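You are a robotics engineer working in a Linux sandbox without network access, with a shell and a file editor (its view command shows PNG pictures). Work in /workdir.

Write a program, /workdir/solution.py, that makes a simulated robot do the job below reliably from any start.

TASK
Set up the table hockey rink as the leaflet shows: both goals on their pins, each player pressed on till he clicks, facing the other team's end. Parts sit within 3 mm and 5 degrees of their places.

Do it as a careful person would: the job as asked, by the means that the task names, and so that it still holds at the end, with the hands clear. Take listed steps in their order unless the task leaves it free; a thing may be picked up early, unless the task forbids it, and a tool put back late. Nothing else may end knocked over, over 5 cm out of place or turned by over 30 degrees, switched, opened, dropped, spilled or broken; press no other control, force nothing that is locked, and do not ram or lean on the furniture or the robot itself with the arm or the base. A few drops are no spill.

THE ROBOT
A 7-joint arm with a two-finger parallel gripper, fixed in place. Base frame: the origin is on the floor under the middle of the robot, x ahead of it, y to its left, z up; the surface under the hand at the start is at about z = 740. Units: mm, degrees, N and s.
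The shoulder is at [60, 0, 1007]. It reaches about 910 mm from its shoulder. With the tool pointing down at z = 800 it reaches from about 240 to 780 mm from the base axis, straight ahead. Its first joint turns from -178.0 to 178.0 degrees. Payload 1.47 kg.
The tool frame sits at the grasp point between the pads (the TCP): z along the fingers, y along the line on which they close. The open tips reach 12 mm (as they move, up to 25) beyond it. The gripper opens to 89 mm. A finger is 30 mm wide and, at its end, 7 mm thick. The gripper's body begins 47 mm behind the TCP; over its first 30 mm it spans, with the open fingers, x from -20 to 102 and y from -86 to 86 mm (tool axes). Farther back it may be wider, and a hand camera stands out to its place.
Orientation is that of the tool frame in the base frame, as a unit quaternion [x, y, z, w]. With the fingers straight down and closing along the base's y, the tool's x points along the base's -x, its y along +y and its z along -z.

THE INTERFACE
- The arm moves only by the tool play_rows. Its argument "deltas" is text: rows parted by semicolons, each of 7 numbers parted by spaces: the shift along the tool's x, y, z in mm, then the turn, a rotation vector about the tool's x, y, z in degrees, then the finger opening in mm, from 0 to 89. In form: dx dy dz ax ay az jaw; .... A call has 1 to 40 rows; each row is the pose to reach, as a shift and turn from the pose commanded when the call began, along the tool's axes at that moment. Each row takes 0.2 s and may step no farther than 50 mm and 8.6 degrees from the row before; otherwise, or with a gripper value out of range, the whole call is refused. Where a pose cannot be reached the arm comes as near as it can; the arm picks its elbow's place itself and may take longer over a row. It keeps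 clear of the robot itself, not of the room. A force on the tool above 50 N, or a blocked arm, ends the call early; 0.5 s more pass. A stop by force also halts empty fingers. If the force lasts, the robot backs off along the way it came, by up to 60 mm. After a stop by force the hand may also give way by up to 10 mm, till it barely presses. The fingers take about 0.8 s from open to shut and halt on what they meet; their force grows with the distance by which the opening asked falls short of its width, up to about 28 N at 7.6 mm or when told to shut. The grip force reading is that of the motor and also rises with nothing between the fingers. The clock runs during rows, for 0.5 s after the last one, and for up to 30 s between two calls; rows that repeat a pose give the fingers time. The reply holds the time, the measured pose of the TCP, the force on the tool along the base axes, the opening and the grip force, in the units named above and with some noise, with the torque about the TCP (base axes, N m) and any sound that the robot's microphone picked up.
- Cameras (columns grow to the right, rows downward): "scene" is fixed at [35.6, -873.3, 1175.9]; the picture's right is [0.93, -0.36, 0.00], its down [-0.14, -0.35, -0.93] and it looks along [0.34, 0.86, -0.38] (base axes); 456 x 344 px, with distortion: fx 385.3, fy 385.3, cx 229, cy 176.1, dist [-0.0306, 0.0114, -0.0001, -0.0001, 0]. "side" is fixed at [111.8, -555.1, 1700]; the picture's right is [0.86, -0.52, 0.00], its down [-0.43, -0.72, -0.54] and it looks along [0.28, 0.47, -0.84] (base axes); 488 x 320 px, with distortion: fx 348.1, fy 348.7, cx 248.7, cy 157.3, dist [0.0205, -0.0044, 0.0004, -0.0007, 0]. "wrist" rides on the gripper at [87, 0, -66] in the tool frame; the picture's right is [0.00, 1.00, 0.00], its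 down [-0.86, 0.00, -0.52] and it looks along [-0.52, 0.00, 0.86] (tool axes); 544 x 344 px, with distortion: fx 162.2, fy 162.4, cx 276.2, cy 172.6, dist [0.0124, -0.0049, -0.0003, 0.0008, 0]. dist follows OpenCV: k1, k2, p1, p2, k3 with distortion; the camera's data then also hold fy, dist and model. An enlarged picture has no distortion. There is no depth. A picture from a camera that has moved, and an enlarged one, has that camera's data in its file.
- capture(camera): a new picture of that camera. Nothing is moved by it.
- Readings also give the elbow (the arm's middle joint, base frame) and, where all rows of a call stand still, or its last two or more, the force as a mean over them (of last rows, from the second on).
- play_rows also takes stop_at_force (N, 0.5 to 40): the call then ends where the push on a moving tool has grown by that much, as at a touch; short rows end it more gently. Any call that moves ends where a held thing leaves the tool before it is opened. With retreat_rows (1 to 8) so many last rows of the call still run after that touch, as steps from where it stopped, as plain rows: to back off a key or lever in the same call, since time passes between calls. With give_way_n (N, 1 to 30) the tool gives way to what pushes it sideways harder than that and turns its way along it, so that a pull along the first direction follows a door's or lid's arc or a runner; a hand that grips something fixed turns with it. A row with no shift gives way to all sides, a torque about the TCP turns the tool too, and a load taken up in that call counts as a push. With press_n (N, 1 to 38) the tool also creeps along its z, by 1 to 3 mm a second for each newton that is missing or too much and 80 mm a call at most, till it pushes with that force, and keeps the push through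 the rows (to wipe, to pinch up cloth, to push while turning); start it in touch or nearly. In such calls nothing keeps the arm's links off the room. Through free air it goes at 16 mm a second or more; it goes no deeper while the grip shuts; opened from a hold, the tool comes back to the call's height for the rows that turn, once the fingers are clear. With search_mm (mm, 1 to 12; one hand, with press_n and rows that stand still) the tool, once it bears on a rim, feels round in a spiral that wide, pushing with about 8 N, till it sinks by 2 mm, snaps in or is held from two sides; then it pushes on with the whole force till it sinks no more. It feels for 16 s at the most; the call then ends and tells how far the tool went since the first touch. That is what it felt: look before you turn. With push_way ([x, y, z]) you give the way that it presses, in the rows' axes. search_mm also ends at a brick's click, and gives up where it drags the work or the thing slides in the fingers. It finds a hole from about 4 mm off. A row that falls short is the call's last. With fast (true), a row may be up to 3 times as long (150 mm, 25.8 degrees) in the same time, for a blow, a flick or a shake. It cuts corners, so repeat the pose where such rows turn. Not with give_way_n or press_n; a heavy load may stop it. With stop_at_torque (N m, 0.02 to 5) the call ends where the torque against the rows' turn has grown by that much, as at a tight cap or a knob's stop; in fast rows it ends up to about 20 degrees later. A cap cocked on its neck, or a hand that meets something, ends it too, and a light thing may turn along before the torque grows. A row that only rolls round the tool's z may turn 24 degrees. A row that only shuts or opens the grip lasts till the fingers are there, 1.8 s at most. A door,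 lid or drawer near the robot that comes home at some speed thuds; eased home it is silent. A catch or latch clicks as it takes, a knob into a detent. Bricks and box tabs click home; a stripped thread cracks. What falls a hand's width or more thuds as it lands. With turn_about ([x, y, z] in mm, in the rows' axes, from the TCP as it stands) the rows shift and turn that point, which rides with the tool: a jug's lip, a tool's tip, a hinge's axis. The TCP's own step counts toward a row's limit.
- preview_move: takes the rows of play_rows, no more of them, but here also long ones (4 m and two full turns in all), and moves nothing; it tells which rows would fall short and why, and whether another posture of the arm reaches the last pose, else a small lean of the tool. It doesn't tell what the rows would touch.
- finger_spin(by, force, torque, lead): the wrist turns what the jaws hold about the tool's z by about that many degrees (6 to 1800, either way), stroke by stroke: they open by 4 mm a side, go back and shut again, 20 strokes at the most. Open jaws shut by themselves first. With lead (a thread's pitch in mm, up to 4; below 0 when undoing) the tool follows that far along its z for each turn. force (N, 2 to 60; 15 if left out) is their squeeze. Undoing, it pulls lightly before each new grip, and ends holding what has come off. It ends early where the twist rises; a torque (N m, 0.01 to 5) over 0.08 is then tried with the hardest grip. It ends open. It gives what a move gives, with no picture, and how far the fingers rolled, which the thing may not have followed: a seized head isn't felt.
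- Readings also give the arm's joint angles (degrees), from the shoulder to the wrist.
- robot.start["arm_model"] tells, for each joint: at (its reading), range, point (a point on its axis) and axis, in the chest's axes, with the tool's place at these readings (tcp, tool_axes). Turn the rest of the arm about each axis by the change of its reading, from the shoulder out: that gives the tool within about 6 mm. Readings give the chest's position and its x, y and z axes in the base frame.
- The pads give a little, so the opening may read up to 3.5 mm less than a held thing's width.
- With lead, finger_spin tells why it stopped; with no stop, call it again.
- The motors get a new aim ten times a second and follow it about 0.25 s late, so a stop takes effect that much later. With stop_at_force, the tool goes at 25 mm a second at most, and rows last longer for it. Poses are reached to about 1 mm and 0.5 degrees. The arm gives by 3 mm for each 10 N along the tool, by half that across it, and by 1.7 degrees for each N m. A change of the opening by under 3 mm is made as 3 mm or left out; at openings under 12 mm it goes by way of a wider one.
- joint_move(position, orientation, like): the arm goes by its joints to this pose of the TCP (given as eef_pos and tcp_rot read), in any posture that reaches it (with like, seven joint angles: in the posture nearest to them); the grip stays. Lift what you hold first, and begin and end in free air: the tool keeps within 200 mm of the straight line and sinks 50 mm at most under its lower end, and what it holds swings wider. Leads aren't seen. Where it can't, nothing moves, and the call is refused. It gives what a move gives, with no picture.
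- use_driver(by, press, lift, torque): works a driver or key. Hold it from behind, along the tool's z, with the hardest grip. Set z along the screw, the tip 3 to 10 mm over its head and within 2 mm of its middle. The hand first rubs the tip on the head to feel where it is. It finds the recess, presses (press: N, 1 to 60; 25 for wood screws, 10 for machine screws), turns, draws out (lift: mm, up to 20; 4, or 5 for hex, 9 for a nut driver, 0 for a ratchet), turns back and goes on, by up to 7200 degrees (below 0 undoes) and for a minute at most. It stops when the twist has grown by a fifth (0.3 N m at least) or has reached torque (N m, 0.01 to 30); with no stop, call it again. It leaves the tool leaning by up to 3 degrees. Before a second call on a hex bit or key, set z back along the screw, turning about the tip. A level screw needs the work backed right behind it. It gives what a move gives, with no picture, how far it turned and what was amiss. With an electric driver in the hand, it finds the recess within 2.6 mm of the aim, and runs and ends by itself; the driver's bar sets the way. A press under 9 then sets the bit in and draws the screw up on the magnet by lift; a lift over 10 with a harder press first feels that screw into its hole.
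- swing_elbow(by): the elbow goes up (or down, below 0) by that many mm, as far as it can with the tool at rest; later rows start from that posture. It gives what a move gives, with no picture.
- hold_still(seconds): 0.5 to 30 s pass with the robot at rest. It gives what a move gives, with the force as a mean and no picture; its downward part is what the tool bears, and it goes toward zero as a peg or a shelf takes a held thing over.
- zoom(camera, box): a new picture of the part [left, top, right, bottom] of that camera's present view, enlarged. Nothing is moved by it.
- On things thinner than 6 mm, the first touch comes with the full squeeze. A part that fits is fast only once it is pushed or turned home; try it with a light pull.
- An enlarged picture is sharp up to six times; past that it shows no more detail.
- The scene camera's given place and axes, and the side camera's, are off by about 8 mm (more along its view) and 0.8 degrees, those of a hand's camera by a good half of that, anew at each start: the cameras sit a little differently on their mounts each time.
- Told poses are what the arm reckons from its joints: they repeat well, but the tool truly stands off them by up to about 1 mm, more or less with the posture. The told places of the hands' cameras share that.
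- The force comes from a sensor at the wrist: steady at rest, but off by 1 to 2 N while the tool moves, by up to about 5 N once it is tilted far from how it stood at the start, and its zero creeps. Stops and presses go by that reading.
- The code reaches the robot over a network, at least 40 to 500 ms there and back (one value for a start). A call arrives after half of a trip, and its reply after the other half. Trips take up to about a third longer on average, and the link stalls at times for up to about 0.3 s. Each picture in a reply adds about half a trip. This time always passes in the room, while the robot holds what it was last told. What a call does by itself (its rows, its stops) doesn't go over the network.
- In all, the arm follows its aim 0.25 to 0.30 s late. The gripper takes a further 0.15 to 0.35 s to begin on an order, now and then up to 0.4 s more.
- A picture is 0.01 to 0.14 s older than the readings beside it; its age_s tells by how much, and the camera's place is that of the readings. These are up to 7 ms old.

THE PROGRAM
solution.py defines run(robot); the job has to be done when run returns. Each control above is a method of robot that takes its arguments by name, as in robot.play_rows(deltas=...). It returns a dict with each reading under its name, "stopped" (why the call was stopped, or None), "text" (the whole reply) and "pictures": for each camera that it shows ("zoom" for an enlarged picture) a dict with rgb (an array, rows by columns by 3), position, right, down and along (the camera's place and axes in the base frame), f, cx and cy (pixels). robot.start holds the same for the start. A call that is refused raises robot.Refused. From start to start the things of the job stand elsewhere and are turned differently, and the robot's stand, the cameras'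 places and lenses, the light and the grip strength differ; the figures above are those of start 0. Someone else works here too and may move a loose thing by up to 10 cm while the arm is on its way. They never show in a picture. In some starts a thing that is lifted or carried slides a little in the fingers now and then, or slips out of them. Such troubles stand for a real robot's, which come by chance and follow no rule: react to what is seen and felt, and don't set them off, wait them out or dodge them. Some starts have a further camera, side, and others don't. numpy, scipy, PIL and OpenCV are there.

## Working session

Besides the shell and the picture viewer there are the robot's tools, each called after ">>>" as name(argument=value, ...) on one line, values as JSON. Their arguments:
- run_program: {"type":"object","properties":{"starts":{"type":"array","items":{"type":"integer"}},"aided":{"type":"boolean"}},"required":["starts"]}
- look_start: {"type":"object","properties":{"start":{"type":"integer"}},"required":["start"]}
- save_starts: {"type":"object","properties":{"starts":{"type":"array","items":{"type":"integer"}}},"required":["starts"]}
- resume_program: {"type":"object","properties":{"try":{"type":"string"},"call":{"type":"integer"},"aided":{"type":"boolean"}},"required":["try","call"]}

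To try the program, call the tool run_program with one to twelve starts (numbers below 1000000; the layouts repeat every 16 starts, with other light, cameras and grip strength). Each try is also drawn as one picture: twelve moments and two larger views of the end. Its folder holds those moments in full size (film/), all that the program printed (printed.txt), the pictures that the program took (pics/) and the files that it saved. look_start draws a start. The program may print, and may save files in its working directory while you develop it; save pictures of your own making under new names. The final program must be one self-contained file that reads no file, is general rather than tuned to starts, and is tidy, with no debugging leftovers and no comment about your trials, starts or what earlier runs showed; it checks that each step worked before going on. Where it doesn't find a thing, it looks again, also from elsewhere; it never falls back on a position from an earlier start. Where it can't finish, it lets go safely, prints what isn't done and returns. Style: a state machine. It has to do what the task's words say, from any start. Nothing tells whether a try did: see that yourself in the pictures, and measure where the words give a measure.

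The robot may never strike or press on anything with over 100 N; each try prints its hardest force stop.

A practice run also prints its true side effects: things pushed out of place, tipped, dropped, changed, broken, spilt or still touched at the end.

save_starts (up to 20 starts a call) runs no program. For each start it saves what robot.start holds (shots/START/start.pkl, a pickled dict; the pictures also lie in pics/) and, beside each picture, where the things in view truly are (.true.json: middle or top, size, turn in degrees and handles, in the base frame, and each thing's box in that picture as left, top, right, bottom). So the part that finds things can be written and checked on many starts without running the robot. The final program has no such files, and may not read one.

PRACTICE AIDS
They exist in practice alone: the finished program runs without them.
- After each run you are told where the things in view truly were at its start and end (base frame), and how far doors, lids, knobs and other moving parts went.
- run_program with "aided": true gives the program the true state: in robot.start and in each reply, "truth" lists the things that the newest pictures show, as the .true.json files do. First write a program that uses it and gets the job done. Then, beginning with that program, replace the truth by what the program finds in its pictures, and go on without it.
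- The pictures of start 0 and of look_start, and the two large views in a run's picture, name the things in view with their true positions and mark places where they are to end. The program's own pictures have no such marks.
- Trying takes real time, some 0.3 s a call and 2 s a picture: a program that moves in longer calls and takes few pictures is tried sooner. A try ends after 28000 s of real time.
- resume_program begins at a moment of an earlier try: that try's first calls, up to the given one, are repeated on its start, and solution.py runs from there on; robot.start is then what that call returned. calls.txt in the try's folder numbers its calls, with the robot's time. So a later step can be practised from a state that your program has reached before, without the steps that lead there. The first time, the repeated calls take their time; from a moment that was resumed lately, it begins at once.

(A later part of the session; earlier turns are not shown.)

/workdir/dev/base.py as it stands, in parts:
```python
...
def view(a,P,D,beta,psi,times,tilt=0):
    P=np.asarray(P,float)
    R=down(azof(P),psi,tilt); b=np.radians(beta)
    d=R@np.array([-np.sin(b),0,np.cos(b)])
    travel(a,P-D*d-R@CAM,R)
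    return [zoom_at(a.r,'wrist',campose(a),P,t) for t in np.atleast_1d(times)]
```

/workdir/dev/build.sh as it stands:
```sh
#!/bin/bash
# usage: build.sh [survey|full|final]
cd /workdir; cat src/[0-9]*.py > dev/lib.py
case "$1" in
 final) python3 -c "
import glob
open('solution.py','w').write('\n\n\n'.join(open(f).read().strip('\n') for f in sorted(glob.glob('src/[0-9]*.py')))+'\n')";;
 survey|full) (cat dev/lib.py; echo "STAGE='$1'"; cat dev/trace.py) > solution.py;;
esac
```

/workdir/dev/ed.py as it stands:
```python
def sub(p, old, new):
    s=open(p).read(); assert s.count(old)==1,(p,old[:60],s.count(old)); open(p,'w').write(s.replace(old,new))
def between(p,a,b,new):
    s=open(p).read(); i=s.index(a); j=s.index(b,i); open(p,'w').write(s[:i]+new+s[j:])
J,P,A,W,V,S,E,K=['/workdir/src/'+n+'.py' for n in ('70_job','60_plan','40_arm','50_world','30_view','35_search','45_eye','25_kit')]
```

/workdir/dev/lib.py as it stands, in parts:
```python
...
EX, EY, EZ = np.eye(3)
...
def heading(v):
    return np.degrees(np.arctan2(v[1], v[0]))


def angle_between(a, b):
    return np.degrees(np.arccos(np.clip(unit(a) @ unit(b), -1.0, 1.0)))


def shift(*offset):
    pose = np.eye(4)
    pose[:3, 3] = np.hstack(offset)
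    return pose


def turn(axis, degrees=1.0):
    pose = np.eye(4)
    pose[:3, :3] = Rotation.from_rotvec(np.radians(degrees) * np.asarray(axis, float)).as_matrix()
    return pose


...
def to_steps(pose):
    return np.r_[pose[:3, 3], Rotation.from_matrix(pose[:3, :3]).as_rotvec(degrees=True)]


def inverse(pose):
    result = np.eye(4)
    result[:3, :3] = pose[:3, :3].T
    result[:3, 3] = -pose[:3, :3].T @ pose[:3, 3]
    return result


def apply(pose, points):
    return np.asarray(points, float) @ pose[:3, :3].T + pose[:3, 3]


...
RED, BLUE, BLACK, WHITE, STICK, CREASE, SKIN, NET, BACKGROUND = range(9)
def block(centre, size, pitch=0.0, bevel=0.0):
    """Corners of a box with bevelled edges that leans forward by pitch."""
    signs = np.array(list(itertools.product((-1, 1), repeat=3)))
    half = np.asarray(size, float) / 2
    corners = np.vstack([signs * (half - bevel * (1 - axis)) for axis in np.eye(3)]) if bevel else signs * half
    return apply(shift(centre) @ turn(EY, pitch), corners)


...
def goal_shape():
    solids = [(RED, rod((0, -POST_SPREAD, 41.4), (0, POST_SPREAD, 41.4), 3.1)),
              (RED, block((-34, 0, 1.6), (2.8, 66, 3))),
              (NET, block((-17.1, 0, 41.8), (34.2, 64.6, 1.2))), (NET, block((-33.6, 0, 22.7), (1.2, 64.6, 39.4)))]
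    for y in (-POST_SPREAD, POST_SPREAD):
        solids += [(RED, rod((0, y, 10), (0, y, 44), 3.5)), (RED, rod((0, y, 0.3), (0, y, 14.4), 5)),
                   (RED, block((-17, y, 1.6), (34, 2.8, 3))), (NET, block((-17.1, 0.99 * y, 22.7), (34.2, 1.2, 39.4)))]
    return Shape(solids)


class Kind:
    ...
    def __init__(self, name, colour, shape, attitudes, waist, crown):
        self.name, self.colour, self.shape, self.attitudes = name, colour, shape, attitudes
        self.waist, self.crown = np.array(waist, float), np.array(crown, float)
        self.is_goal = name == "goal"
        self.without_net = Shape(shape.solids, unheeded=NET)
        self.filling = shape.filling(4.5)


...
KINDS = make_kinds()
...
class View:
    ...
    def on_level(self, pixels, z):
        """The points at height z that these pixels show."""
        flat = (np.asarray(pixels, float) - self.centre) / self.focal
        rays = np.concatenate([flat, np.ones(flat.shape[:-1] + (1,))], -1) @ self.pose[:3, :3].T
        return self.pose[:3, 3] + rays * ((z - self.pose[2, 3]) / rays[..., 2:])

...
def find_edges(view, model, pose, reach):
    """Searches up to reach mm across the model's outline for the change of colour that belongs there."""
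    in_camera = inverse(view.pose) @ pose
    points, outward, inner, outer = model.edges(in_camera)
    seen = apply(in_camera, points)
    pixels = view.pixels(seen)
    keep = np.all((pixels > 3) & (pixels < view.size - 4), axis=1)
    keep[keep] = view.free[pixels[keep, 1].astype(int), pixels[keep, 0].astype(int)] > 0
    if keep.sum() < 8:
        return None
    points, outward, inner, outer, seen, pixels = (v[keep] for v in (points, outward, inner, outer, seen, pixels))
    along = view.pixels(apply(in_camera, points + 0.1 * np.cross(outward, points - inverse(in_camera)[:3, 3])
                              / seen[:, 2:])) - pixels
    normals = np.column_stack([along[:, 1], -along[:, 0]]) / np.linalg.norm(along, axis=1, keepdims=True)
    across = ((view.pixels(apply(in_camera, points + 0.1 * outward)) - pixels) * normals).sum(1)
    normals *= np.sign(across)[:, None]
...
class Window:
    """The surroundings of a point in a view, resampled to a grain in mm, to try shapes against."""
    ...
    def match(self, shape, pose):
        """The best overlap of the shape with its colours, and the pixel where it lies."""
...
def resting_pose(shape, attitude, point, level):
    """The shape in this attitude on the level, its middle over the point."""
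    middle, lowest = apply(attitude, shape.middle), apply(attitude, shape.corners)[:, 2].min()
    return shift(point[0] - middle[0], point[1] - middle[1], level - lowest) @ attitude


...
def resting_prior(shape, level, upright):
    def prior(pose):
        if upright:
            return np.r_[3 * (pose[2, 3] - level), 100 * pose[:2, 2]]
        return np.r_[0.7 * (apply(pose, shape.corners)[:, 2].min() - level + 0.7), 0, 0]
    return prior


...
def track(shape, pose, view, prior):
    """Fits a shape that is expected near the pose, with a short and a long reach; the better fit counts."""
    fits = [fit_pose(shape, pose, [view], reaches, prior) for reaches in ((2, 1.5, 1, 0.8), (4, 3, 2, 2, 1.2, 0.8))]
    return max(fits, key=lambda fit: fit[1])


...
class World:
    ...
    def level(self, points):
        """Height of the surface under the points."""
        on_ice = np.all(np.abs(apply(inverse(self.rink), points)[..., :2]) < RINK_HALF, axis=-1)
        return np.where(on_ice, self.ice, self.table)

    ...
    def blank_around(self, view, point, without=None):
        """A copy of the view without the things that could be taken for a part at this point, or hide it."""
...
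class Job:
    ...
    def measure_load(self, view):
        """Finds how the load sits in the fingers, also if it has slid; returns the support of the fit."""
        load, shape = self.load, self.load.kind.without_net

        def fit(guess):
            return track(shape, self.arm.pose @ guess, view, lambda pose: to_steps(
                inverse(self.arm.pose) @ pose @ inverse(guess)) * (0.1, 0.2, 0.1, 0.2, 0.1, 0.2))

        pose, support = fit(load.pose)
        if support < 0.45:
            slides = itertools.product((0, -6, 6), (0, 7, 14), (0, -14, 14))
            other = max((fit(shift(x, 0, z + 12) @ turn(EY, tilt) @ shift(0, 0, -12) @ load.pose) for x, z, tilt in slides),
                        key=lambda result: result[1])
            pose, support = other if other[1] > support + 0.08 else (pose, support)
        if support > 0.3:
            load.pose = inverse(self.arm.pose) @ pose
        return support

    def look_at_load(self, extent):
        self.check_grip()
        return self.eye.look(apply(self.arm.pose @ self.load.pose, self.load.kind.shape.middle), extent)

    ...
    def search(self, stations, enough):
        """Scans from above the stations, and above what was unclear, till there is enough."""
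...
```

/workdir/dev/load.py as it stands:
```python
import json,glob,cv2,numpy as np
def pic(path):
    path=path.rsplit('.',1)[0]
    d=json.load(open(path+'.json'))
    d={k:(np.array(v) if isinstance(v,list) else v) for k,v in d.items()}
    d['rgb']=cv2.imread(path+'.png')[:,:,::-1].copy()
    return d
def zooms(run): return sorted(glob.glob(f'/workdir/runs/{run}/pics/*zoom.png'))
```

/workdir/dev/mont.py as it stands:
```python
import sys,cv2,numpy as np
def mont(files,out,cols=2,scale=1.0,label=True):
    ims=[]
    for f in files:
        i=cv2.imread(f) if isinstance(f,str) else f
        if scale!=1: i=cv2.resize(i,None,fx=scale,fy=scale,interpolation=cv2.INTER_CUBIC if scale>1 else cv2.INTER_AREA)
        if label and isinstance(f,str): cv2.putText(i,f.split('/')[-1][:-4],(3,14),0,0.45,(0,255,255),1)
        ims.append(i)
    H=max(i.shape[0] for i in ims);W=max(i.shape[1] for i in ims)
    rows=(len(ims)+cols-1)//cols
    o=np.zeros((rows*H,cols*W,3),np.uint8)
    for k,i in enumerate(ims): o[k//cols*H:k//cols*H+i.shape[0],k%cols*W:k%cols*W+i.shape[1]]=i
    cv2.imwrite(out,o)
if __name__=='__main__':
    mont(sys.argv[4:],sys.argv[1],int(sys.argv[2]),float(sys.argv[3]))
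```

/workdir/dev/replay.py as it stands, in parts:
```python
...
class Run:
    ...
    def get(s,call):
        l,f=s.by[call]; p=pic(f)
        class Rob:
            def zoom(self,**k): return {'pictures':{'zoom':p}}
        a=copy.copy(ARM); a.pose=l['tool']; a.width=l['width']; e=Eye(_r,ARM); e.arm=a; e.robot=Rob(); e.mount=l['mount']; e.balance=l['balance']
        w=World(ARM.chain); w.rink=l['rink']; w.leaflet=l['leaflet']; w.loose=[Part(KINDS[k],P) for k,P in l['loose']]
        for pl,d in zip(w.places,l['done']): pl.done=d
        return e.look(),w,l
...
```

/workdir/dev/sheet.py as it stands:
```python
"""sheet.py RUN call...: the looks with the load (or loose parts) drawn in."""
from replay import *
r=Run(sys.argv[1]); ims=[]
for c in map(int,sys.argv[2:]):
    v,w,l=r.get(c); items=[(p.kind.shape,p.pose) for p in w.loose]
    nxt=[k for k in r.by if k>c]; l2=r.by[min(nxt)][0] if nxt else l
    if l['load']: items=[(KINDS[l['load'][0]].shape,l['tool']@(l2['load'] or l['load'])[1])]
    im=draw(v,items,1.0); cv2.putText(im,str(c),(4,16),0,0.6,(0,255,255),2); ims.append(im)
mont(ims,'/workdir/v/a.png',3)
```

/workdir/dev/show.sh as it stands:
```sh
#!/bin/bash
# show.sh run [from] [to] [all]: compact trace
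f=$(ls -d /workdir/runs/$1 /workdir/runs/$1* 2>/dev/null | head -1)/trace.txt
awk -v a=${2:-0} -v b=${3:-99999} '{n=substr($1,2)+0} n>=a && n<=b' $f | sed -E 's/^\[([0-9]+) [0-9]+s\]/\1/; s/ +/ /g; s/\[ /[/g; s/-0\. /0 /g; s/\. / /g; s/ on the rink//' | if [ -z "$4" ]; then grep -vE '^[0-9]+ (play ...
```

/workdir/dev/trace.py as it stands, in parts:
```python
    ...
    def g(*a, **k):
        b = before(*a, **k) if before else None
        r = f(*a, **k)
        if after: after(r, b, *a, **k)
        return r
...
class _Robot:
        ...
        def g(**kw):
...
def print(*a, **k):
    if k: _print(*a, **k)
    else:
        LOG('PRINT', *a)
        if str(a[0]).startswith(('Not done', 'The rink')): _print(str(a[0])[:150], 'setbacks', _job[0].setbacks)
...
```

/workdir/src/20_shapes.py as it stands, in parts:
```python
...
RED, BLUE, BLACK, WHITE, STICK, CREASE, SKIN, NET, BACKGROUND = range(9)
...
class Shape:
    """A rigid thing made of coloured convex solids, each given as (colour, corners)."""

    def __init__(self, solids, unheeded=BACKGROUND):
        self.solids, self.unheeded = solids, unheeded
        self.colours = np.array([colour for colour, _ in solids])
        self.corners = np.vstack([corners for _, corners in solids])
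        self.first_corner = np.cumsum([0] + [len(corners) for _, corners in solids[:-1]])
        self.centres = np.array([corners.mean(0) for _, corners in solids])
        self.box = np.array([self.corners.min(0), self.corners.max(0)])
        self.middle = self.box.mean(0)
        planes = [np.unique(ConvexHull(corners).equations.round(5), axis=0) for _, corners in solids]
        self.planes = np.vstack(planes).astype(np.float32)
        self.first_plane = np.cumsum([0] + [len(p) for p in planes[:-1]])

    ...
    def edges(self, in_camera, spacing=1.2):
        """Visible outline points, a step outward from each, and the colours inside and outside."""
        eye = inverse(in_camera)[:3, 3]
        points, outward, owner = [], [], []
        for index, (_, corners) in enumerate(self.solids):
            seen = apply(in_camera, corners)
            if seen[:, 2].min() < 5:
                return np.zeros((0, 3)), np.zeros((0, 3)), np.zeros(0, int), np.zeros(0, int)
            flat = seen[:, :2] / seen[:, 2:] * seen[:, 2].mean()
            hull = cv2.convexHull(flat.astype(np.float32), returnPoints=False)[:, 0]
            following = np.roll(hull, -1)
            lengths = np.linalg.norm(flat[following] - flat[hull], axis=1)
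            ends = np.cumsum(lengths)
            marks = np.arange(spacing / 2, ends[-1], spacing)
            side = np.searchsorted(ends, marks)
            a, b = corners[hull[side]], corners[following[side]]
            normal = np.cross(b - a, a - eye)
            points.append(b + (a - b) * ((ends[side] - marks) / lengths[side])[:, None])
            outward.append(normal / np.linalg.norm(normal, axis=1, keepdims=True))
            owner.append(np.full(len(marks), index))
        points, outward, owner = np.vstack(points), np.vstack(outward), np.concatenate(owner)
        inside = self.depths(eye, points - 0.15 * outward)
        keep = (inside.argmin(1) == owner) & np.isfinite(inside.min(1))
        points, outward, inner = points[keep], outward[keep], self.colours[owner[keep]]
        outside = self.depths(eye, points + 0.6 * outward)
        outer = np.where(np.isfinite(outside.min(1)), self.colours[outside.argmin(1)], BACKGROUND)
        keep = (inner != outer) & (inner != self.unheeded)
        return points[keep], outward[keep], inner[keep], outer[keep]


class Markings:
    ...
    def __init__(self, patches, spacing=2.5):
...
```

```bash
cd /workdir && dev/show.sh 015_start9 64 125 | cut -c1-200; echo; dev/show.sh 015_start24 | grep -E "SETBACK|rink|PRINT|RETIRE|STOP|heard: t" | grep -vE "fit rink_has_moved \[-?0[. ][^ ]* -?0[. ]" | cut -c1-200 | head -70
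```

```text
64 fit inspect [-0.2 0.1 -1.1 -0.1 0.1 0.2] 0.8
64 PRINT goal at (-180, 0): set
64 == choose
64 == approach goal at (180, -0) bring nearer tw-26 lean60 op80 c14.8
67 look_again True [-0.2 0.7 -0.2 0.4 0 -0.2]
68 scan 9 loose []
68 == take goal at (180, -0) bring nearer tw-26 lean60 op80 c14.8
73 load 0.85 [-0.8 1.8 16.9 1.4 13.3 -1.9] w 38.4
73 == set_down
75 fit rink_has_moved [0.9 0.1 0 0 0 0 ] 0.36
76 load 0.93 [-0.2 0.3 -0.5 0.1 -0.3 -0.3] w 38.4
79 play_ [638.2 132.9 816.1] w 38.4 F [-0.7 0 2.7] q [45, 61, -23, 67, -33, 86, 127] TOUCH 
81 == choose
81 == approach goal at (180, -0) stand up tw175 lean20 op89 c0.0
84 look_again False [0 0 0 0 0 0.]
88 identify [619.8 128 788.9] goal [644.2 106.8 801 ] up[1.0, 0.04, -0.08] x[-0.09, 0.23, -0.97] s0.44 o1429 OK 1.5s
88 scan 9 loose []
88 == choose
88 == approach goal at (180, -0) stand up tw-22 lean20 op89 c1.8
90 look_again False [0 0 0 0 0 0.]
93 identify [618.5 127.5 788.9] goal [639 103.3 797.2] up[-0.0, -0.0, 1.0] x[-1.0, -0.05, -0.0] s0.41 o1636 OK 1.4s
93 scan 9 loose []
93 == choose
93 == approach goal at (180, -0) seat tw-7 lean0 op89 c1.0
95 look_again False [0 0 0 0 0 0.]
98 identify [619.5 128.2 788.9] goal [639.1 103.1 797.2] up[-0.0, 0.0, 1.0] x[-1.0, -0.05, -0.0] s0.41 o1594 OK 1.5s
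98 scan 9 loose []
98 == choose
98 == approach goal at (180, -0) seat tw-7 lean0 op89 c1.0
100 look_again False [0 0 0 0 0 0.]
103 identify [619.4 128 788.9] goal [639 103.2 797.2] up[-0.0, 0.0, 1.0] x[-1.0, -0.05, -0.0] s0.39 o1596 NO 1.6s
104 identify [622 81.2 788.9] goal [644.9 117 803.7] up[1.0, 0.03, -0.02] x[-0.02, 0.26, -0.97] s0.63 o1564 OK 1.5s
104 scan 9 loose []
104 == choose
104 == approach goal at (180, -0) bring nearer tw-9 lean0 op89 c9.2
106 look_again False [0 0 0 0 0 0.]
109 identify [621.1 79.7 788.9] goal [638.3 118.5 797.1] up[0.0, 0.0, 1.0] x[-1.0, -0.05, 0.0] s0.45 o1505 OK 1.5s
109 scan 9 loose []
109 == choose
109 PRINT choose: no goal can be taken
109 SETBACK in choose no goal can be taken
109 == recover
112 scan 9 loose []
112 == choose
112 == approach goal at (180, -0) seat tw-8 lean0 op89 c1.0
114 look_again False [0 0 0 0 0 0.]
117 identify [619.7 127.3 788.9] goal [643.9 107 801.2] up[0.99, 0.05, -0.1] x[-0.11, 0.25, -0.96] s0.47 o1460 OK 1.6s
117 scan 9 loose []
117 == choose
117 == approach goal at (180, -0) bring nearer tw83 lean0 op56 c8.0
119 look_again False [0 0 0 0 0 0.]
122 identify [618.7 127.6 788.9] goal [639 103.2 797.2] up[-0.0, 0.0, 1.0] x[-1.0, -0.05, -0.0] s0.41 o1632 OK 1.4s
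122 scan 9 loose []
122 == choose
122 == finish
123 PRINT Not done: goal at (180, -0); red goalie at (-158, 0) on the rink; blue goalie at (158, -0) on the rink; red skater at (85, 98) on the rink; red skater at (-85, 50) on the rink; red skater at
123 cpu 45

0 == find_rink
3 rink [450.6 295.5 774.3 0 0 -41.7] 0.18
4 fit find_rink [-1.8 0.2 -7 -0.3 0.2 -0.2] 0.69
24 RETIRE [-49.6 -27.1 115.6 108.8 35.8 44.7 -23.5]
85 PRINT goal at (180, -0): set
127 PRINT goal at (-180, 0): set
141 fit rink_has_moved [-0.2 -1.8 0 0 0 -0.3] 0.73
202 PRINT red goalie at (-158, 0): set
233 fit rink_has_moved [0.2 -1.2 0 0 0 -0.3] 0.58
266 PRINT blue goalie at (158, -0): set
277 fit rink_has_moved [-0.1 -1.1 0 0 0 -0.4] 0.43
298 fit rink_has_moved [0.3 -1.5 0 0 0 -0.3] 0.4
332 PRINT red skater at (85, 98): set
346 fit rink_has_moved [1 0 0 0 0 -0.2] 0.29
346 rink [705.4 683.2 774.6 0 0 69.2] 0.05
399 PRINT red skater at (-85, 50): set
436 fit rink_has_moved [0.1 -1.2 0 0 0 -0.3] 0.59
465 PRINT red skater at (-35, -15): set
479 fit rink_has_moved [-0.6 -3.4 0 0 0 -0.3] 0.42
479 PRINT set_down: the rink has been moved
479 SETBACK in set_down the rink has been moved
485 fit rink_has_moved [0.2 1.9 0 0 0 0 ] 0.41
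502 fit rink_has_moved [0.4 2.2 0 0 0 -0.1] 0.36
541 PRINT take: the hand touched something
541 SETBACK in take the hand touched something
543 PRINT recover: the hand touched something
543 SETBACK in recover the hand touched something
545 PRINT recover: the hand touched something
545 SETBACK in recover the hand touched something
547 PRINT recover: the hand touched something
547 SETBACK in recover the hand touched something
549 PRINT recover: the hand touched something
549 SETBACK in recover the hand touched something
551 play_ [307.3 287.7 900.1] w 0.0 F [0 -0.4 -0.2] q [44, -14, 5, 144, 2, 47, -91] STOP stopped in row 6: the held thing left the tool; the commanded pose is now the measured one 
551 PRINT recover: the hand touched something
551 SETBACK in recover the hand touched something
570 PRINT take: the hand touched something
570 SETBACK in take the hand touched something
572 PRINT recover: the hand touched something
572 SETBACK in recover the hand touched something
574 PRINT recover: the hand touched something
574 SETBACK in recover the hand touched something
576 PRINT recover: the hand touched something
576 SETBACK in recover the hand touched something
578 PRINT recover: the hand touched something
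578 SETBACK in recover the hand touched something
579 play_ [280.3 278.8 909.4] w 0.0 F [0.2 -0.1 0 ] q [44, -20, 7, 148, 4, 50, -89] STOP stopped in row 4: the held thing left the tool; the commanded pose is now the measured one 
579 PRINT recover: the part has slipped out
579 SETBACK in recover the part has slipped out
600 PRINT set_down: the hand touched something
600 SETBACK in set_down the hand touched something
605 fit rink_has_moved [-1.5 -1.2 0 0 0 -1.4] 0.04
605 rink [-4.4 -129.5 774.6 0 0 -139 ] 0.03
631 rink [891.3 584.4 774.6 0 0 150.2] 0.03
651 rink [890.6 585.6 774.6 0 0 150.1] 0.03
668 rink [898 610.7 774.6 0 0 -9.1] 0.04
687 fit rink_has_moved [-1.3 2.5 0 0 0 -1.6] 0.03
687 rink [438.7 240.3 774.6 0 0 -43.8] 0.13
784 fit rink_has_moved [-0.9 2.9 0 0 0 -1.7] 0.03
784 rink [438.9 240.2 774.6 0 0 136.2] 0.12
882 rink [912.9 620.8 774.6 0 0 38.4] 0.04
899 rink [909.2 618.8 774.6 0 0 -141.7] 0.04
916 rink [895.5 612.8 774.6 0 0 -7.6] 0.04
933 rink [910 619.3 774.6 0 0 38.5] 0.04
952 fit rink_has_moved [-1.1 3.1 0 0 0 -1.6] 0.03
952 rink [439.1 240.3 774.6 0 0 -43.8] 0.13
1051 fit rink_has_moved [-1.5 2.7 0 0 0 -1.5] 0.03
1051 rink [394.5 283.3 774.6 0 0 -43.8] 0.58
1051 PRINT carry_to_pins: the rink has been moved
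1051 SETBACK in carry_to_pins the rink has been moved
```

```bash
cd /workdir && dev/show.sh 015_start24 500 548 all | cut -c1-170; cd dev; python3 sheet.py 015_start9 73 76 84 88 95 98
```

```text
500 play_ [346 269.4 887 ] w 24.5 F [0 0 -0.3] q [35, -8, 9, 139, 0, 49, 9] 
501 play_ [314.5 279.4 899.7] w 24.5 F [0.2 0 0.1] q [45, -13, 3, 142, 0, 50, -89] 
502 fit rink_has_moved [0.4 2.2 0 0 0 -0.1] 0.36
503 load 0.78 [0.6 0.2 -0.3 0.1 -0.4 0.1] w 24.5
503 == seat
504 play_ [314.2 279.4 851.9] w 24.5 F [0.2 0.1 -0.2] q [45, -8, 3, 146, 0, 40, -90] 
505 load 0.82 [-0.7 0 0.2 0 0.3 -0.1] w 24.5
505 fit aim [0.5 2.4 0 0 0 -0.3] 0.75
505 aim [0 -2.8 0 0 0 -0.3] held [0.1 2.6 22.1 0 -0.2 0.5]
506 play_ [316 281 850.] w 24.5 F [0.3 -0.1 0.1] q [45, -7, 3, 146, 0, 40, -89] 
507 play_ [316.4 281.6 830.9] w 24.5 F [0 -0.3 1.3] q [45, -4, 3, 147, 0, 36, -89] TOUCH 
507 == press_in_grip
508 play_ [316.3 281.6 830.6] w 24.5 F [0.3 -1.5 5.9] q [45, -4, 3, 147, 0, 36, -89] 
509 play_ [316.2 281.4 830.5] w 24.5 F [0 -0.8 9.2] q [45, -4, 3, 147, 0, 35, -89] 
510 play_ [316.3 281.5 830.4] w 24.5 F [-1 -1.8 13.4] q [44, -4, 3, 147, 0, 35, -89] 
511 play_ [316.7 281.9 830 ] w 24.5 F [-1.1 -1.4 17.3] q [44, -4, 3, 147, 0, 35, -89] 
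512 play_ [316.6 281.9 829.9] w 24.5 F [-0.2 -1.2 18.1] q [44, -4, 3, 147, 0, 35, -89] 
513 play_ [316.8 282.2 829.7] w 24.5 F [-0.3 -1.3 19.6] q [44, -4, 3, 147, 0, 35, -89] 
514 play_ [316.7 282 829.7] w 24.5 F [0 0.1 19 ] q [44, -4, 3, 148, 0, 34, -89] 
515 play_ [316.7 282 829.7] w 24.5 F [0.1 0 19 ] q [44, -4, 3, 148, 0, 34, -89] 
516 play_ [316.7 282.2 830.5] w 24.5 F [2.5 1.1 -0.1] q [44, -4, 3, 147, 0, 36, -89] 
517 play_ [315.7 281.9 830.4] w 42.8 F [0.6 0.2 0.2] q [44, -4, 3, 147, 0, 36, -89] 
518 play_ [314.9 281.2 875.6] w 42.8 F [0.1 -0.3 0.2] q [44, -10, 4, 144, 1, 45, -90] 
518 == inspect
519 fit inspect [-1.2 -3.2 0.8 0.1 -0.2 0.5] 0.9
519 == press_on_head
520 play_ [316.8 277.8 881.3] w 0.0 F [0.1 0 0.2] q [44, -10, 3, 144, 0, 47, -90] 
521 play_ [316.8 277.8 881.4] w 0.0 F [0.1 0 0.2] q [44, -10, 3, 144, 0, 47, -90] 
522 play_ [316.3 277.8 869.6] w 0.0 F [0.2 0.1 0.2] q [44, -9, 3, 144, 1, 45, -91] 
523 play_ [316.9 278.4 862.6] w 0.0 F [0 -0.1 0.5] q [44, -8, 3, 144, 1, 44, -90] TOUCH 
524 play_ [316.6 278.6 862.5] w 0.0 F [0.1 -0.4 3.5] q [44, -8, 3, 145, 1, 43, -90] 
525 play_ [317.7 279.2 862.4] w 0.0 F [-0.6 -0.6 8.6] q [44, -8, 3, 145, 1, 43, -91] 
526 play_ [317.4 278.4 862.2] w 0.0 F [-0.3 -0.2 12 ] q [44, -8, 3, 145, 1, 43, -90] 
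527 play_ [317.2 278.7 862.1] w 0.0 F [0 -0.3 16.4] q [44, -8, 3, 145, 1, 42, -90] 
528 play_ [317.4 279.2 861.7] w 0.0 F [0.2 0 19.9] q [44, -8, 3, 145, 1, 42, -90] 
529 play_ [316.2 278 860.8] w 0.0 F [-0.3 0.1 22.1] q [44, -9, 3, 146, 1, 42, -90] ['heard: snap']
530 play_ [316.4 278.3 861.3] w 0.0 F [0.2 0.1 0.9] q [44, -8, 3, 145, 1, 43, -90] 
531 play_ [317 278 881.7] w 0.0 F [0 -0.2 0 ] q [44, -10, 3, 143, 1, 47, -90] 
532 play_ [317 278 881.6] w 41.8 F [0 -0.1 0 ] q [44, -10, 3, 143, 1, 47, -90] 
532 == inspect
533 fit inspect [-0.7 -2.9 0.1 0.1 -0.2 0.5] 0.89
533 == choose
533 == approach blue skater at (35, 15) seat tw91 lean0 op42 c0.0
534 play_ [317.7 281.2 884.7] w 41.8 F [-0.1 0 0 ] q [44, -10, 3, 142, 1, 48, -91] 
535 look_again True [-0.3 -0.2 -0.1 0 0 0 ]
536 scan 3 loose []
536 == take blue skater at (35, 15) seat tw91 lean0 op42 c0.0
537 play_ [317.7 281.3 884.8] w 41.8 F [-0.1 -0.1 0 ] q [44, -10, 3, 142, 1, 48, -91] 
538 play_ [317.9 281.1 829.1] w 41.8 F [0.1 -0.1 0.2] q [44, -3, 4, 146, 0, 37, -91] 
539 play_ [317.7 280.8 829.2] w 24.5 F [-0.7 -1.1 0.4] q [44, -3, 4, 146, 0, 37, -91] 
540 play_ [318 280.5 868.8] w 24.8 F [1.6 -0.2 -11.9] q [44, -8, 4, 143, 1, 46, -92] 
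541 play_ [316.3 281.9 846.7] w 24.5 F [-6.3 -1.2 -6.4] q [44, -6, 4, 146, 0, 39, -90] 
541 PRINT take: the hand touched something
541 SETBACK in take the hand touched something
541 == recover
542 play_ [318.3 281 874.3] w 25.2 F [2.2 0 -12 ] q [43, -9, 4, 144, 1, 45, -91] 
543 play_ [313.4 282.7 856.9] w 24.8 F [-6.8 -0.7 -6 ] q [44, -8, 5, 146, 1, 40, -90] 
543 PRINT recover: the hand touched something
543 SETBACK in recover the hand touched something
543 == recover
544 play_ [316.6 282 885 ] w 25.6 F [1.7 0.3 -12 ] q [43, -11, 4, 144, 1, 46, -91] 
545 play_ [310.8 283.9 866.2] w 24.8 F [-6.4 -0.6 -6.2] q [44, -10, 5, 146, 1, 41, -91] 
545 PRINT recover: the hand touched something
545 SETBACK in recover the hand touched something
545 == recover
546 play_ [312.7 282.9 893.8] w 25.6 F [0.4 0.1 -11.9] q [44, -13, 5, 144, 2, 48, -91] 
547 play_ [309 285.4 876 ] w 25.2 F [-6 0.1 -7.4] q [44, -11, 5, 146, 2, 43, -90] 
547 PRINT recover: the hand touched something
547 SETBACK in recover the hand touched something
547 == recover
548 play_ [310.9 283.8 904.3] w 25.6 F [0.9 0.1 -12 ] q [44, -14, 5, 144, 2, 48, -91] 
```

View /workdir/v/a.png

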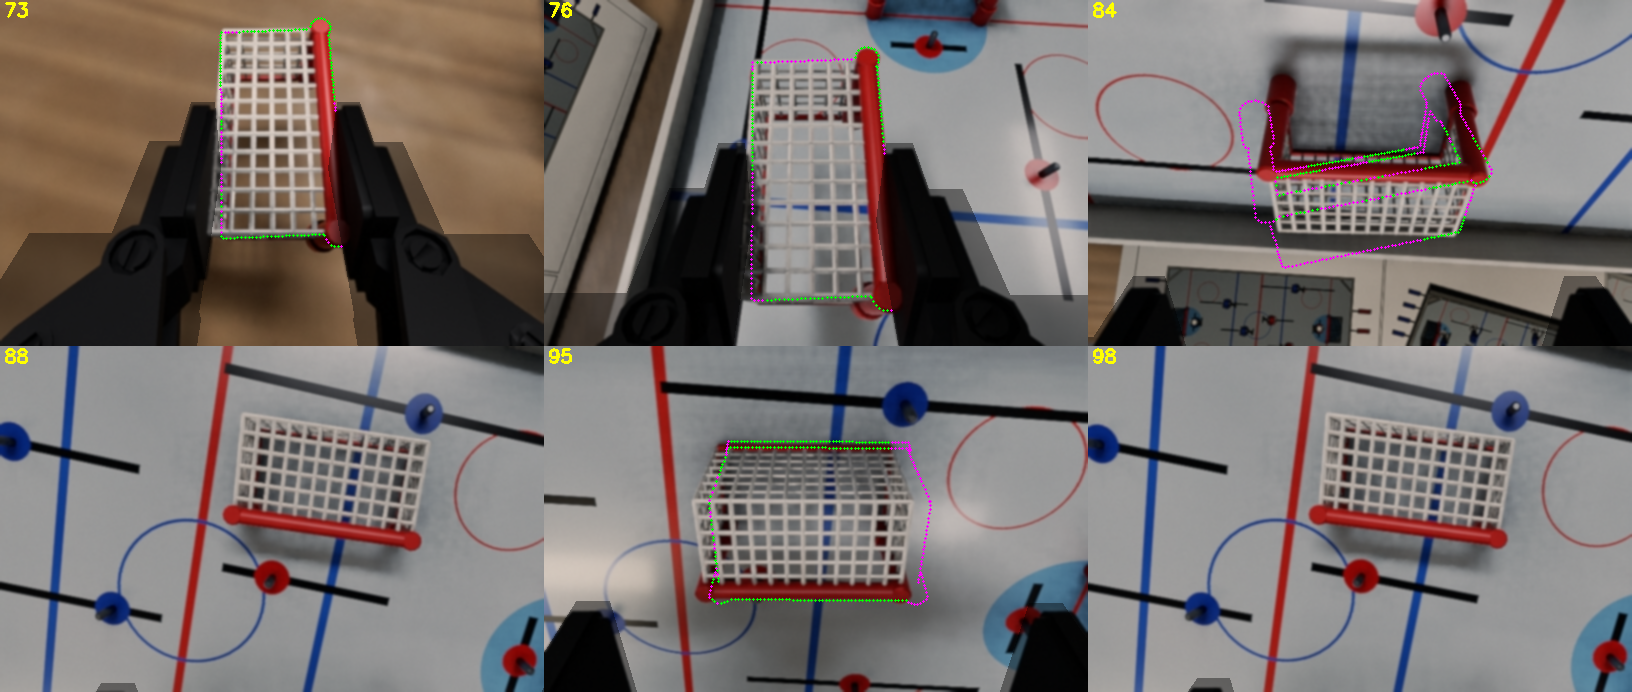

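```bash
cd /workdir/dev && python3 - <<'EOF'
from ed import *
sub(K,"(NET, block((-17.1, 0, 41.8), (34.2, 64.6, 1.2)))","(NET, block((-19, 0, 41.8), (30.4, 64.6, 1.2)))")
sub(K,"(NET, block((-17.1, 0.99 * y, 22.7), (34.2, 1.2, 39.4)))","(NET, block((-19.2, 0.99 * y, 22.7), (30, 1.2, 39.4)))")
sub(V,"""    keep = np.all((pixels > 3) & (pixels < view.size - 4), axis=1)
""","""    keep = np.all((pixels > 3) & (pixels < view.size - 4), axis=1) & ((inner != NET) | (reach < 2))
""")
sub(V,'''"""Searches up to reach mm across the model's outline for the change of colour that belongs there."""''','''"""Searches up to reach mm across the model's outline for the change of colour that belongs there.

    A net's mesh repeats itself, so its outline counts only at a short reach."""''')
EOF
./build.sh full; cat > /tmp/tm.py <<'EOF'
import sys; sys.path.insert(0,'/workdir/dev')
from replay import *
import re
k=KINDS['goal']; ims=[]
for run,c,p in [('015_start9',c,(639,109,789)) for c in (84,88,90,93,95,106,109,119)]+[('012_start1',38,(650,-365,755)),('012_start5',20,(628,466,755)),('012_start5',34,(500,-317,755))]:
    r=Run(run); v,w,l=r.get(c); p=np.array(p,float); w.loose=[q for q in w.loose if np.linalg.norm(q.middle-p)>40]; v=w.blank_around(v,p); level=float(w.level(p))
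    win=Window(v,np.r_[p[:2],level+15],30,1.5); G=[]
    for i,a in enumerate(k.attitudes):
        poses=[resting_pose(k.shape,turn(EZ,y)@a,p,level) for y in range(0,360,15)]
        (o,px),P=max(((win.match(k.shape,P),P) for P in poses),key=lambda e:e[0][0]); G.append((o,i,shift(v.on_level(px,level+15)-win.point)@P))
    line=f'{run} {c} '
    for o,i,P in sorted(G,key=lambda g:-g[0])[:3]:
        line+=f'| a{i} '
        for s in (k.shape,k.without_net):
            Q,sup=track(s,P,v,resting_prior(s,level,i==0)); ov=Window(v,apply(Q,s.middle),1,0.6).match(s,Q)[0]*.36
            line+=f's{sup:.2f} o{ov:.0f} '+(f'{apply(Q,s.middle)[:2]} {heading(Q[:3,0]):.0f} ' if i==0 else '')
    print(line)
EOF
python3 /tmp/tm.py
```

```text
015_start9 84 | a1 s0.37 o1465 s0.55 o1433 | a0 s0.59 o1481 [639.3 109.3] -177 s0.71 o1525 [639.7 109.4] -177 | a4 s0.14 o155 s0.06 o165 
015_start9 88 | a0 s0.49 o1803 [638.5 108.1] -177 s0.79 o1803 [638.6 108.1] -177 | a1 s0.25 o903 s0.25 o817 | a4 s0.19 o737 s0.21 o744 
015_start9 90 | a4 s0.28 o-373 s0.26 o-242 | a0 s0.11 o-207 [580.3 144.9] 166 s0.10 o-217 [580.1 143. ] 164 | a5 s0.22 o195 s0.08 o145 
015_start9 93 | a0 s0.44 o1838 [638.4 108.3] -177 s0.76 o1837 [638.6 108.3] -177 | a1 s0.21 o956 s0.36 o1268 | a5 s0.29 o611 s0.30 o741 
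015_start9 95 | a0 s0.49 o2317 [637.9 108.2] -177 s0.62 o2310 [638.  108.2] -177 | a1 s0.40 o2104 s0.85 o2094 | a5 s0.17 o1161 s0.35 o1214 
015_start9 106 | a0 s0.45 o2225 [637.6 108.8] -177 s0.44 o2208 [637.6 108.5] -177 | a1 s0.52 o2092 s0.83 o2104 | a5 s0.21 o1070 s0.28 o1133 
015_start9 109 | a0 s0.42 o1836 [638.4 108.4] -177 s0.76 o1838 [638.6 108.3] -177 | a1 s0.27 o1179 s0.35 o1201 | a4 s0.26 o645 s0.45 o913 
015_start9 119 | a1 s0.31 o1637 s0.64 o1632 | a5 s0.23 o984 s0.36 o989 | a0 s0.39 o1737 [639.5 108.3] -177 s0.69 o1745 [639.6 108.3] -177 
012_start1 38 | a0 s0.59 o1765 [ 666.5 -360.4] -163 s0.98 o1772 [ 666.3 -360.4] -163 | a1 s0.34 o1520 s0.30 o1033 | a5 s0.23 o697 s0.31 o194 
012_start5 20 | a0 s0.72 o1826 [617.  475.9] -48 s0.98 o1829 [617.  475.8] -48 | a1 s0.52 o1458 s0.61 o1446 | a4 s0.38 o893 s0.46 o940 
012_start5 34 | a0 s0.62 o1882 [ 492.4 -298.7] -88 s0.64 o1926 [ 492.7 -298.6] -88 | a1 s0.33 o1371 s0.54 o1616 | a4 s0.31 o1079 s0.29 o1105 
```

```bash
cd /workdir/dev && python3 - <<'EOF'
from ed import *
SH='/workdir/src/20_shapes.py'
sub(V," & ((inner != NET) | (reach < 2))","")
sub(V,'''belongs there.

    A net's mesh repeats itself, so its outline counts only at a short reach."""''','''belongs there."""''')
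sub(SH,"(inner != self.unheeded)","(inner != NET)")
sub(SH,"""    def __init__(self, solids, unheeded=BACKGROUND):
        self.solids, self.unheeded = solids, unheeded
""","""    def __init__(self, solids):
        self.solids = solids
""")
sub(SH,'''"""Visible outline points, a step outward from each, and the colours inside and outside."""''','''"""Visible outline points, a step outward from each, and the colours inside and outside.

        A net gives none: its mesh repeats itself and would mislead a fit."""''')
sub(K,"        self.without_net = Shape(shape.solids, unheeded=NET)\n","")
sub(J,"self.load.kind.without_net","self.load.kind.shape")
EOF
./build.sh full; cat > /tmp/tm.py <<'EOF'
import sys; sys.path.insert(0,'/workdir/dev')
from replay import *
import re
k=KINDS['goal']
S2=Shape([(NET if c==RED and np.ptp(p[:,2])<3.5 else c,p) for c,p in k.shape.solids])
S3=Shape([(c,p) for c,p in k.shape.solids if not(c==RED and np.ptp(p[:,2])<3.5)])
for d in sorted(glob.glob('/workdir/runs/01[25]_*')):
    r=Run(os.path.basename(d)); t=open(d+'/trace.txt').read()
    for m in re.finditer(r'== approach goal at .*?rink (seat|bring nearer|stand up) .*?\n(?:.*\n){0,6}?\[(\d+) \d+s\] look_again True',t):
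        c=int(m[2]); v,w,l=r.get(c); nx=r.by[min(x for x in r.by if x>c)][0]
        g=[p for p in w.loose if p.kind is k]; part=min(g,key=lambda p:np.linalg.norm(p.middle-l['tool'][:3,3])); level=float(w.level(part.middle))
        if d.endswith('012_start9') and c>70: break
        v=w.blank_around(v,part.middle,part); P0=min((P for n,P in nx['loose'] if n=='goal'),key=lambda P:np.linalg.norm(P[:3,3]-part.pose[:3,3]))
        side=angle_between((v.pose[:3,3]-part.middle)*(1,1,0),part.pose[:3,0]); line=f"{d[-11:]} {c} {'ice' if level>760 else 'tab'} {side:3.0f}"
        for s in (k.shape,S3):
            Q,sup=track(s,part.pose,v,resting_prior(s,level,True)); e=to_steps(inverse(P0)@Q)
            line+=f' | {sup:.2f} {e[[0,1,5]]}'
        print(line)
EOF
python3 /tmp/tm.py | awk '$4>50 || $3=="ice"' | head -60
```

```text
/012_start1 42 tab  91 | 0.84 [ 0.1 -0.1  0.1] | 0.86 [0.  0.5 0.1]
/012_start1 58 ice   1 | 0.85 [-0.1  0.   0. ] | 0.89 [-0.1  0.   0. ]
012_start10 41 tab 108 | 0.97 [ 0.5 -0.   0.1] | 0.97 [ 0.5 -0.   0.1]
012_start10 56 ice   3 | 0.93 [-0.  0.  0.] | 0.93 [-0. -0.  0.]
012_start11 80 ice   2 | 0.83 [-0.1 -0.   0.1] | 0.86 [-0.1 -0.   0.1]
/012_start2 68 tab 104 | 0.67 [ 0.2 -0.1 -0.1] | 0.87 [-0.  -0.6  0.1]
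/012_start2 88 ice   2 | 0.89 [-0.1  0.   0.1] | 0.93 [-0.1  0.   0.1]
/012_start3 41 tab  91 | 0.85 [ 0.3 -0.   0. ] | 0.96 [ 0.3  0.2 -0. ]
/012_start3 58 ice   1 | 0.93 [-0. -0. -0.] | 0.95 [-0.  0.  0.]
/012_start4 66 tab  90 | 0.80 [0.2 0.  0.1] | 0.90 [0.1 0.4 0.2]
/012_start4 81 ice   1 | 0.82 [-0.1 -0.1 -0. ] | 0.85 [-0.1 -0.1  0. ]
/012_start5 78 tab 100 | 0.91 [ 0.4 -0.1 -0.1] | 0.86 [ 0.3  0.1 -0.2]
/012_start5 97 ice   5 | 0.88 [-0.   0.   0.1] | 0.90 [-0.  0.  0.]
/012_start6 72 tab  86 | 0.99 [ 0.4 -0.  -0.1] | 0.99 [ 0.4 -0.  -0.1]
/012_start7 71 tab 177 | 0.91 [0.1 0.1 0.1] | 0.97 [-0.9 -0.   0.1]
/012_start7 122 ice   3 | 0.89 [-0.1  0.  -0. ] | 0.92 [-0.1  0.   0. ]
/012_start8 44 tab  91 | 0.84 [ 0.1 -0.2  0.1] | 0.83 [0.  0.4 0.1]
/012_start8 60 ice   1 | 0.90 [-0.  0. -0.] | 0.92 [-0.  0. -0.]
/012_start8 86 tab  90 | 0.73 [0.1 0.1 0.3] | 0.77 [-0.1  1.1  0.3]
/012_start8 101 ice   1 | 0.89 [-0.  0. -0.] | 0.90 [-0. -0. -0.]
015_start24 45 tab  91 | 0.80 [ 0.2 -0.1  0.1] | 0.79 [-0.   0.6  0. ]
015_start24 62 ice   1 | 0.89 [-0.  0. -0.] | 0.90 [-0.  0. -0.]
015_start24 88 tab  91 | 0.73 [ 0.1 -0.1  0.1] | 0.81 [-0.   0.6  0.1]
015_start24 105 ice   0 | 0.88 [-0. -0. -0.] | 0.90 [-0.1 -0.  -0.1]
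/015_start3 41 tab  91 | 0.86 [ 0.3 -0.1  0. ] | 0.96 [ 0.2  0.1 -0. ]
/015_start3 59 ice   3 | 0.90 [-0. -0. -0.] | 0.94 [-0. -0. -0.]
015_start30 40 tab 178 | 0.86 [-0.1 -0.1 -0. ] | 0.87 [-0.3 -0.1 -0. ]
015_start30 57 ice   3 | 0.92 [-0.  0. -0.] | 0.97 [-0.  0. -0.]
/015_start6 65 tab  86 | 0.98 [ 0.4 -0.  -0.1] | 0.98 [ 0.4 -0.  -0.1]
/015_start6 82 ice   2 | 0.87 [-0.1  0.   0. ] | 0.89 [-0.1  0.   0. ]
/015_start9 67 tab  62 | 0.88 [-0.   0.1 -0.1] | 0.92 [ 0.  -0.5  0.1]
```

```bash
cd /workdir && cat > dev/yaws.py <<'EOF'
import re,glob,sys
for f in sorted(glob.glob(f'/workdir/runs/{sys.argv[1]}*/trace.txt')):
    out=[]; cur=[]
    for l in open(f):
        m=re.search(r'aim \[.*?\] held \[(.*?)\]',l)
        if m: cur=['h'+m[1].split()[-1]]
        m=re.search(r'fit inspect \[(.*?)\] ([\d.]+)',l)
        if m: cur.append(m[1].split()[-1])
        m=re.search(r'PRINT (red|blue) (\w+) at \((-?\d+).*set',l)
        if m: out.append(f"{m[1][0]}{m[2][0]}{m[3]}:"+'/'.join(cur))
    print(f.split('/')[-2],' '.join(out))
EOF
python3 dev/yaws.py 015
```

```text
015_start24 rg-158:h0.3/-0.9 bg158:h0.5/0.6/0.7 rs85:h0.6/-0./0.2 rs-85:h0.7/-0.6/-0.9 rs-35:h0.2/-0.6/-0.3
015_start28 bg158:h-0.8/-1.4/-1. rg-158:h0.1/-0.9 rs85:h0.5/-0./-0.2 rs-85:h0.4/-0.3/-0.3 rs-35:h0.2/-0.9/-0.8 bs35:h0.1/-0.4/-0.7 bs-85:h-0.1/0.6/0.5 bs85:h0.3/-0.3
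015_start29 rg-158:h-0.3/-0.6/-0.5 bg158:h-1.1/0.6/-0.1 rs85:h0.2/-0.2/-0.2 rs-85:h0.4/-0.4/-0.4 rs-35:h0./0.1/-0.1 bs-85:h0.2/0.6/0.4 bs85:h0.4/-0.2 bs35:h0./-0.4/-0.1
015_start3 bg158:h-0.6/2.1/2.3 rg-158:h1.1/-1.9/-1.4 rs85:h0.7/0.3/0.5 rs-85:h-0.2/0.5/0.6 rs-35:h1./0.7 bs-85:h0.2/-0.3/-0.1 bs85:h0.2/-0.1/0. bs35:h0.3/2.4/2.4
015_start30 rg-158:h-0.1/-0.9/-0.5 bg158:h-0.2/1.8/2.4 rs-85:h-0./-0.4/-0.3 rs-35:h0./-0.2/-0.4 rs85:h0.4/-0.1/0.1 bs35:h0.1/0.6/0.6 bs85:h-0.1/1.1/1.3 bs-85:h-0./1./1.1
015_start31 bg158:h0.3/0.4 rg-158:h0.3/-1.9/-1.9 rs85:h0.2/-0.3/-0.4 rs-35:h-0.1/0.1/0.2 rs-85:h0./0.2/0.3 bs85:h0./-0.6/-0.6 bs-85:h0.1/-0.3/-0.2 bs35:h0.4/-0.2
015_start6 bg158:h0.2/2.1/2.3 rg-158:h0.4/-1.4/-1.4 rs-85:h0.1/-0.1 rs85:h0.5/-0.2/-0.3 rs-35:h0.1/-0.4/-0.2 bs-85:h0.1/-0. bs85:h0.3/-0.2 bs35:h-0.2/0.4/0.6
015_start9 
```

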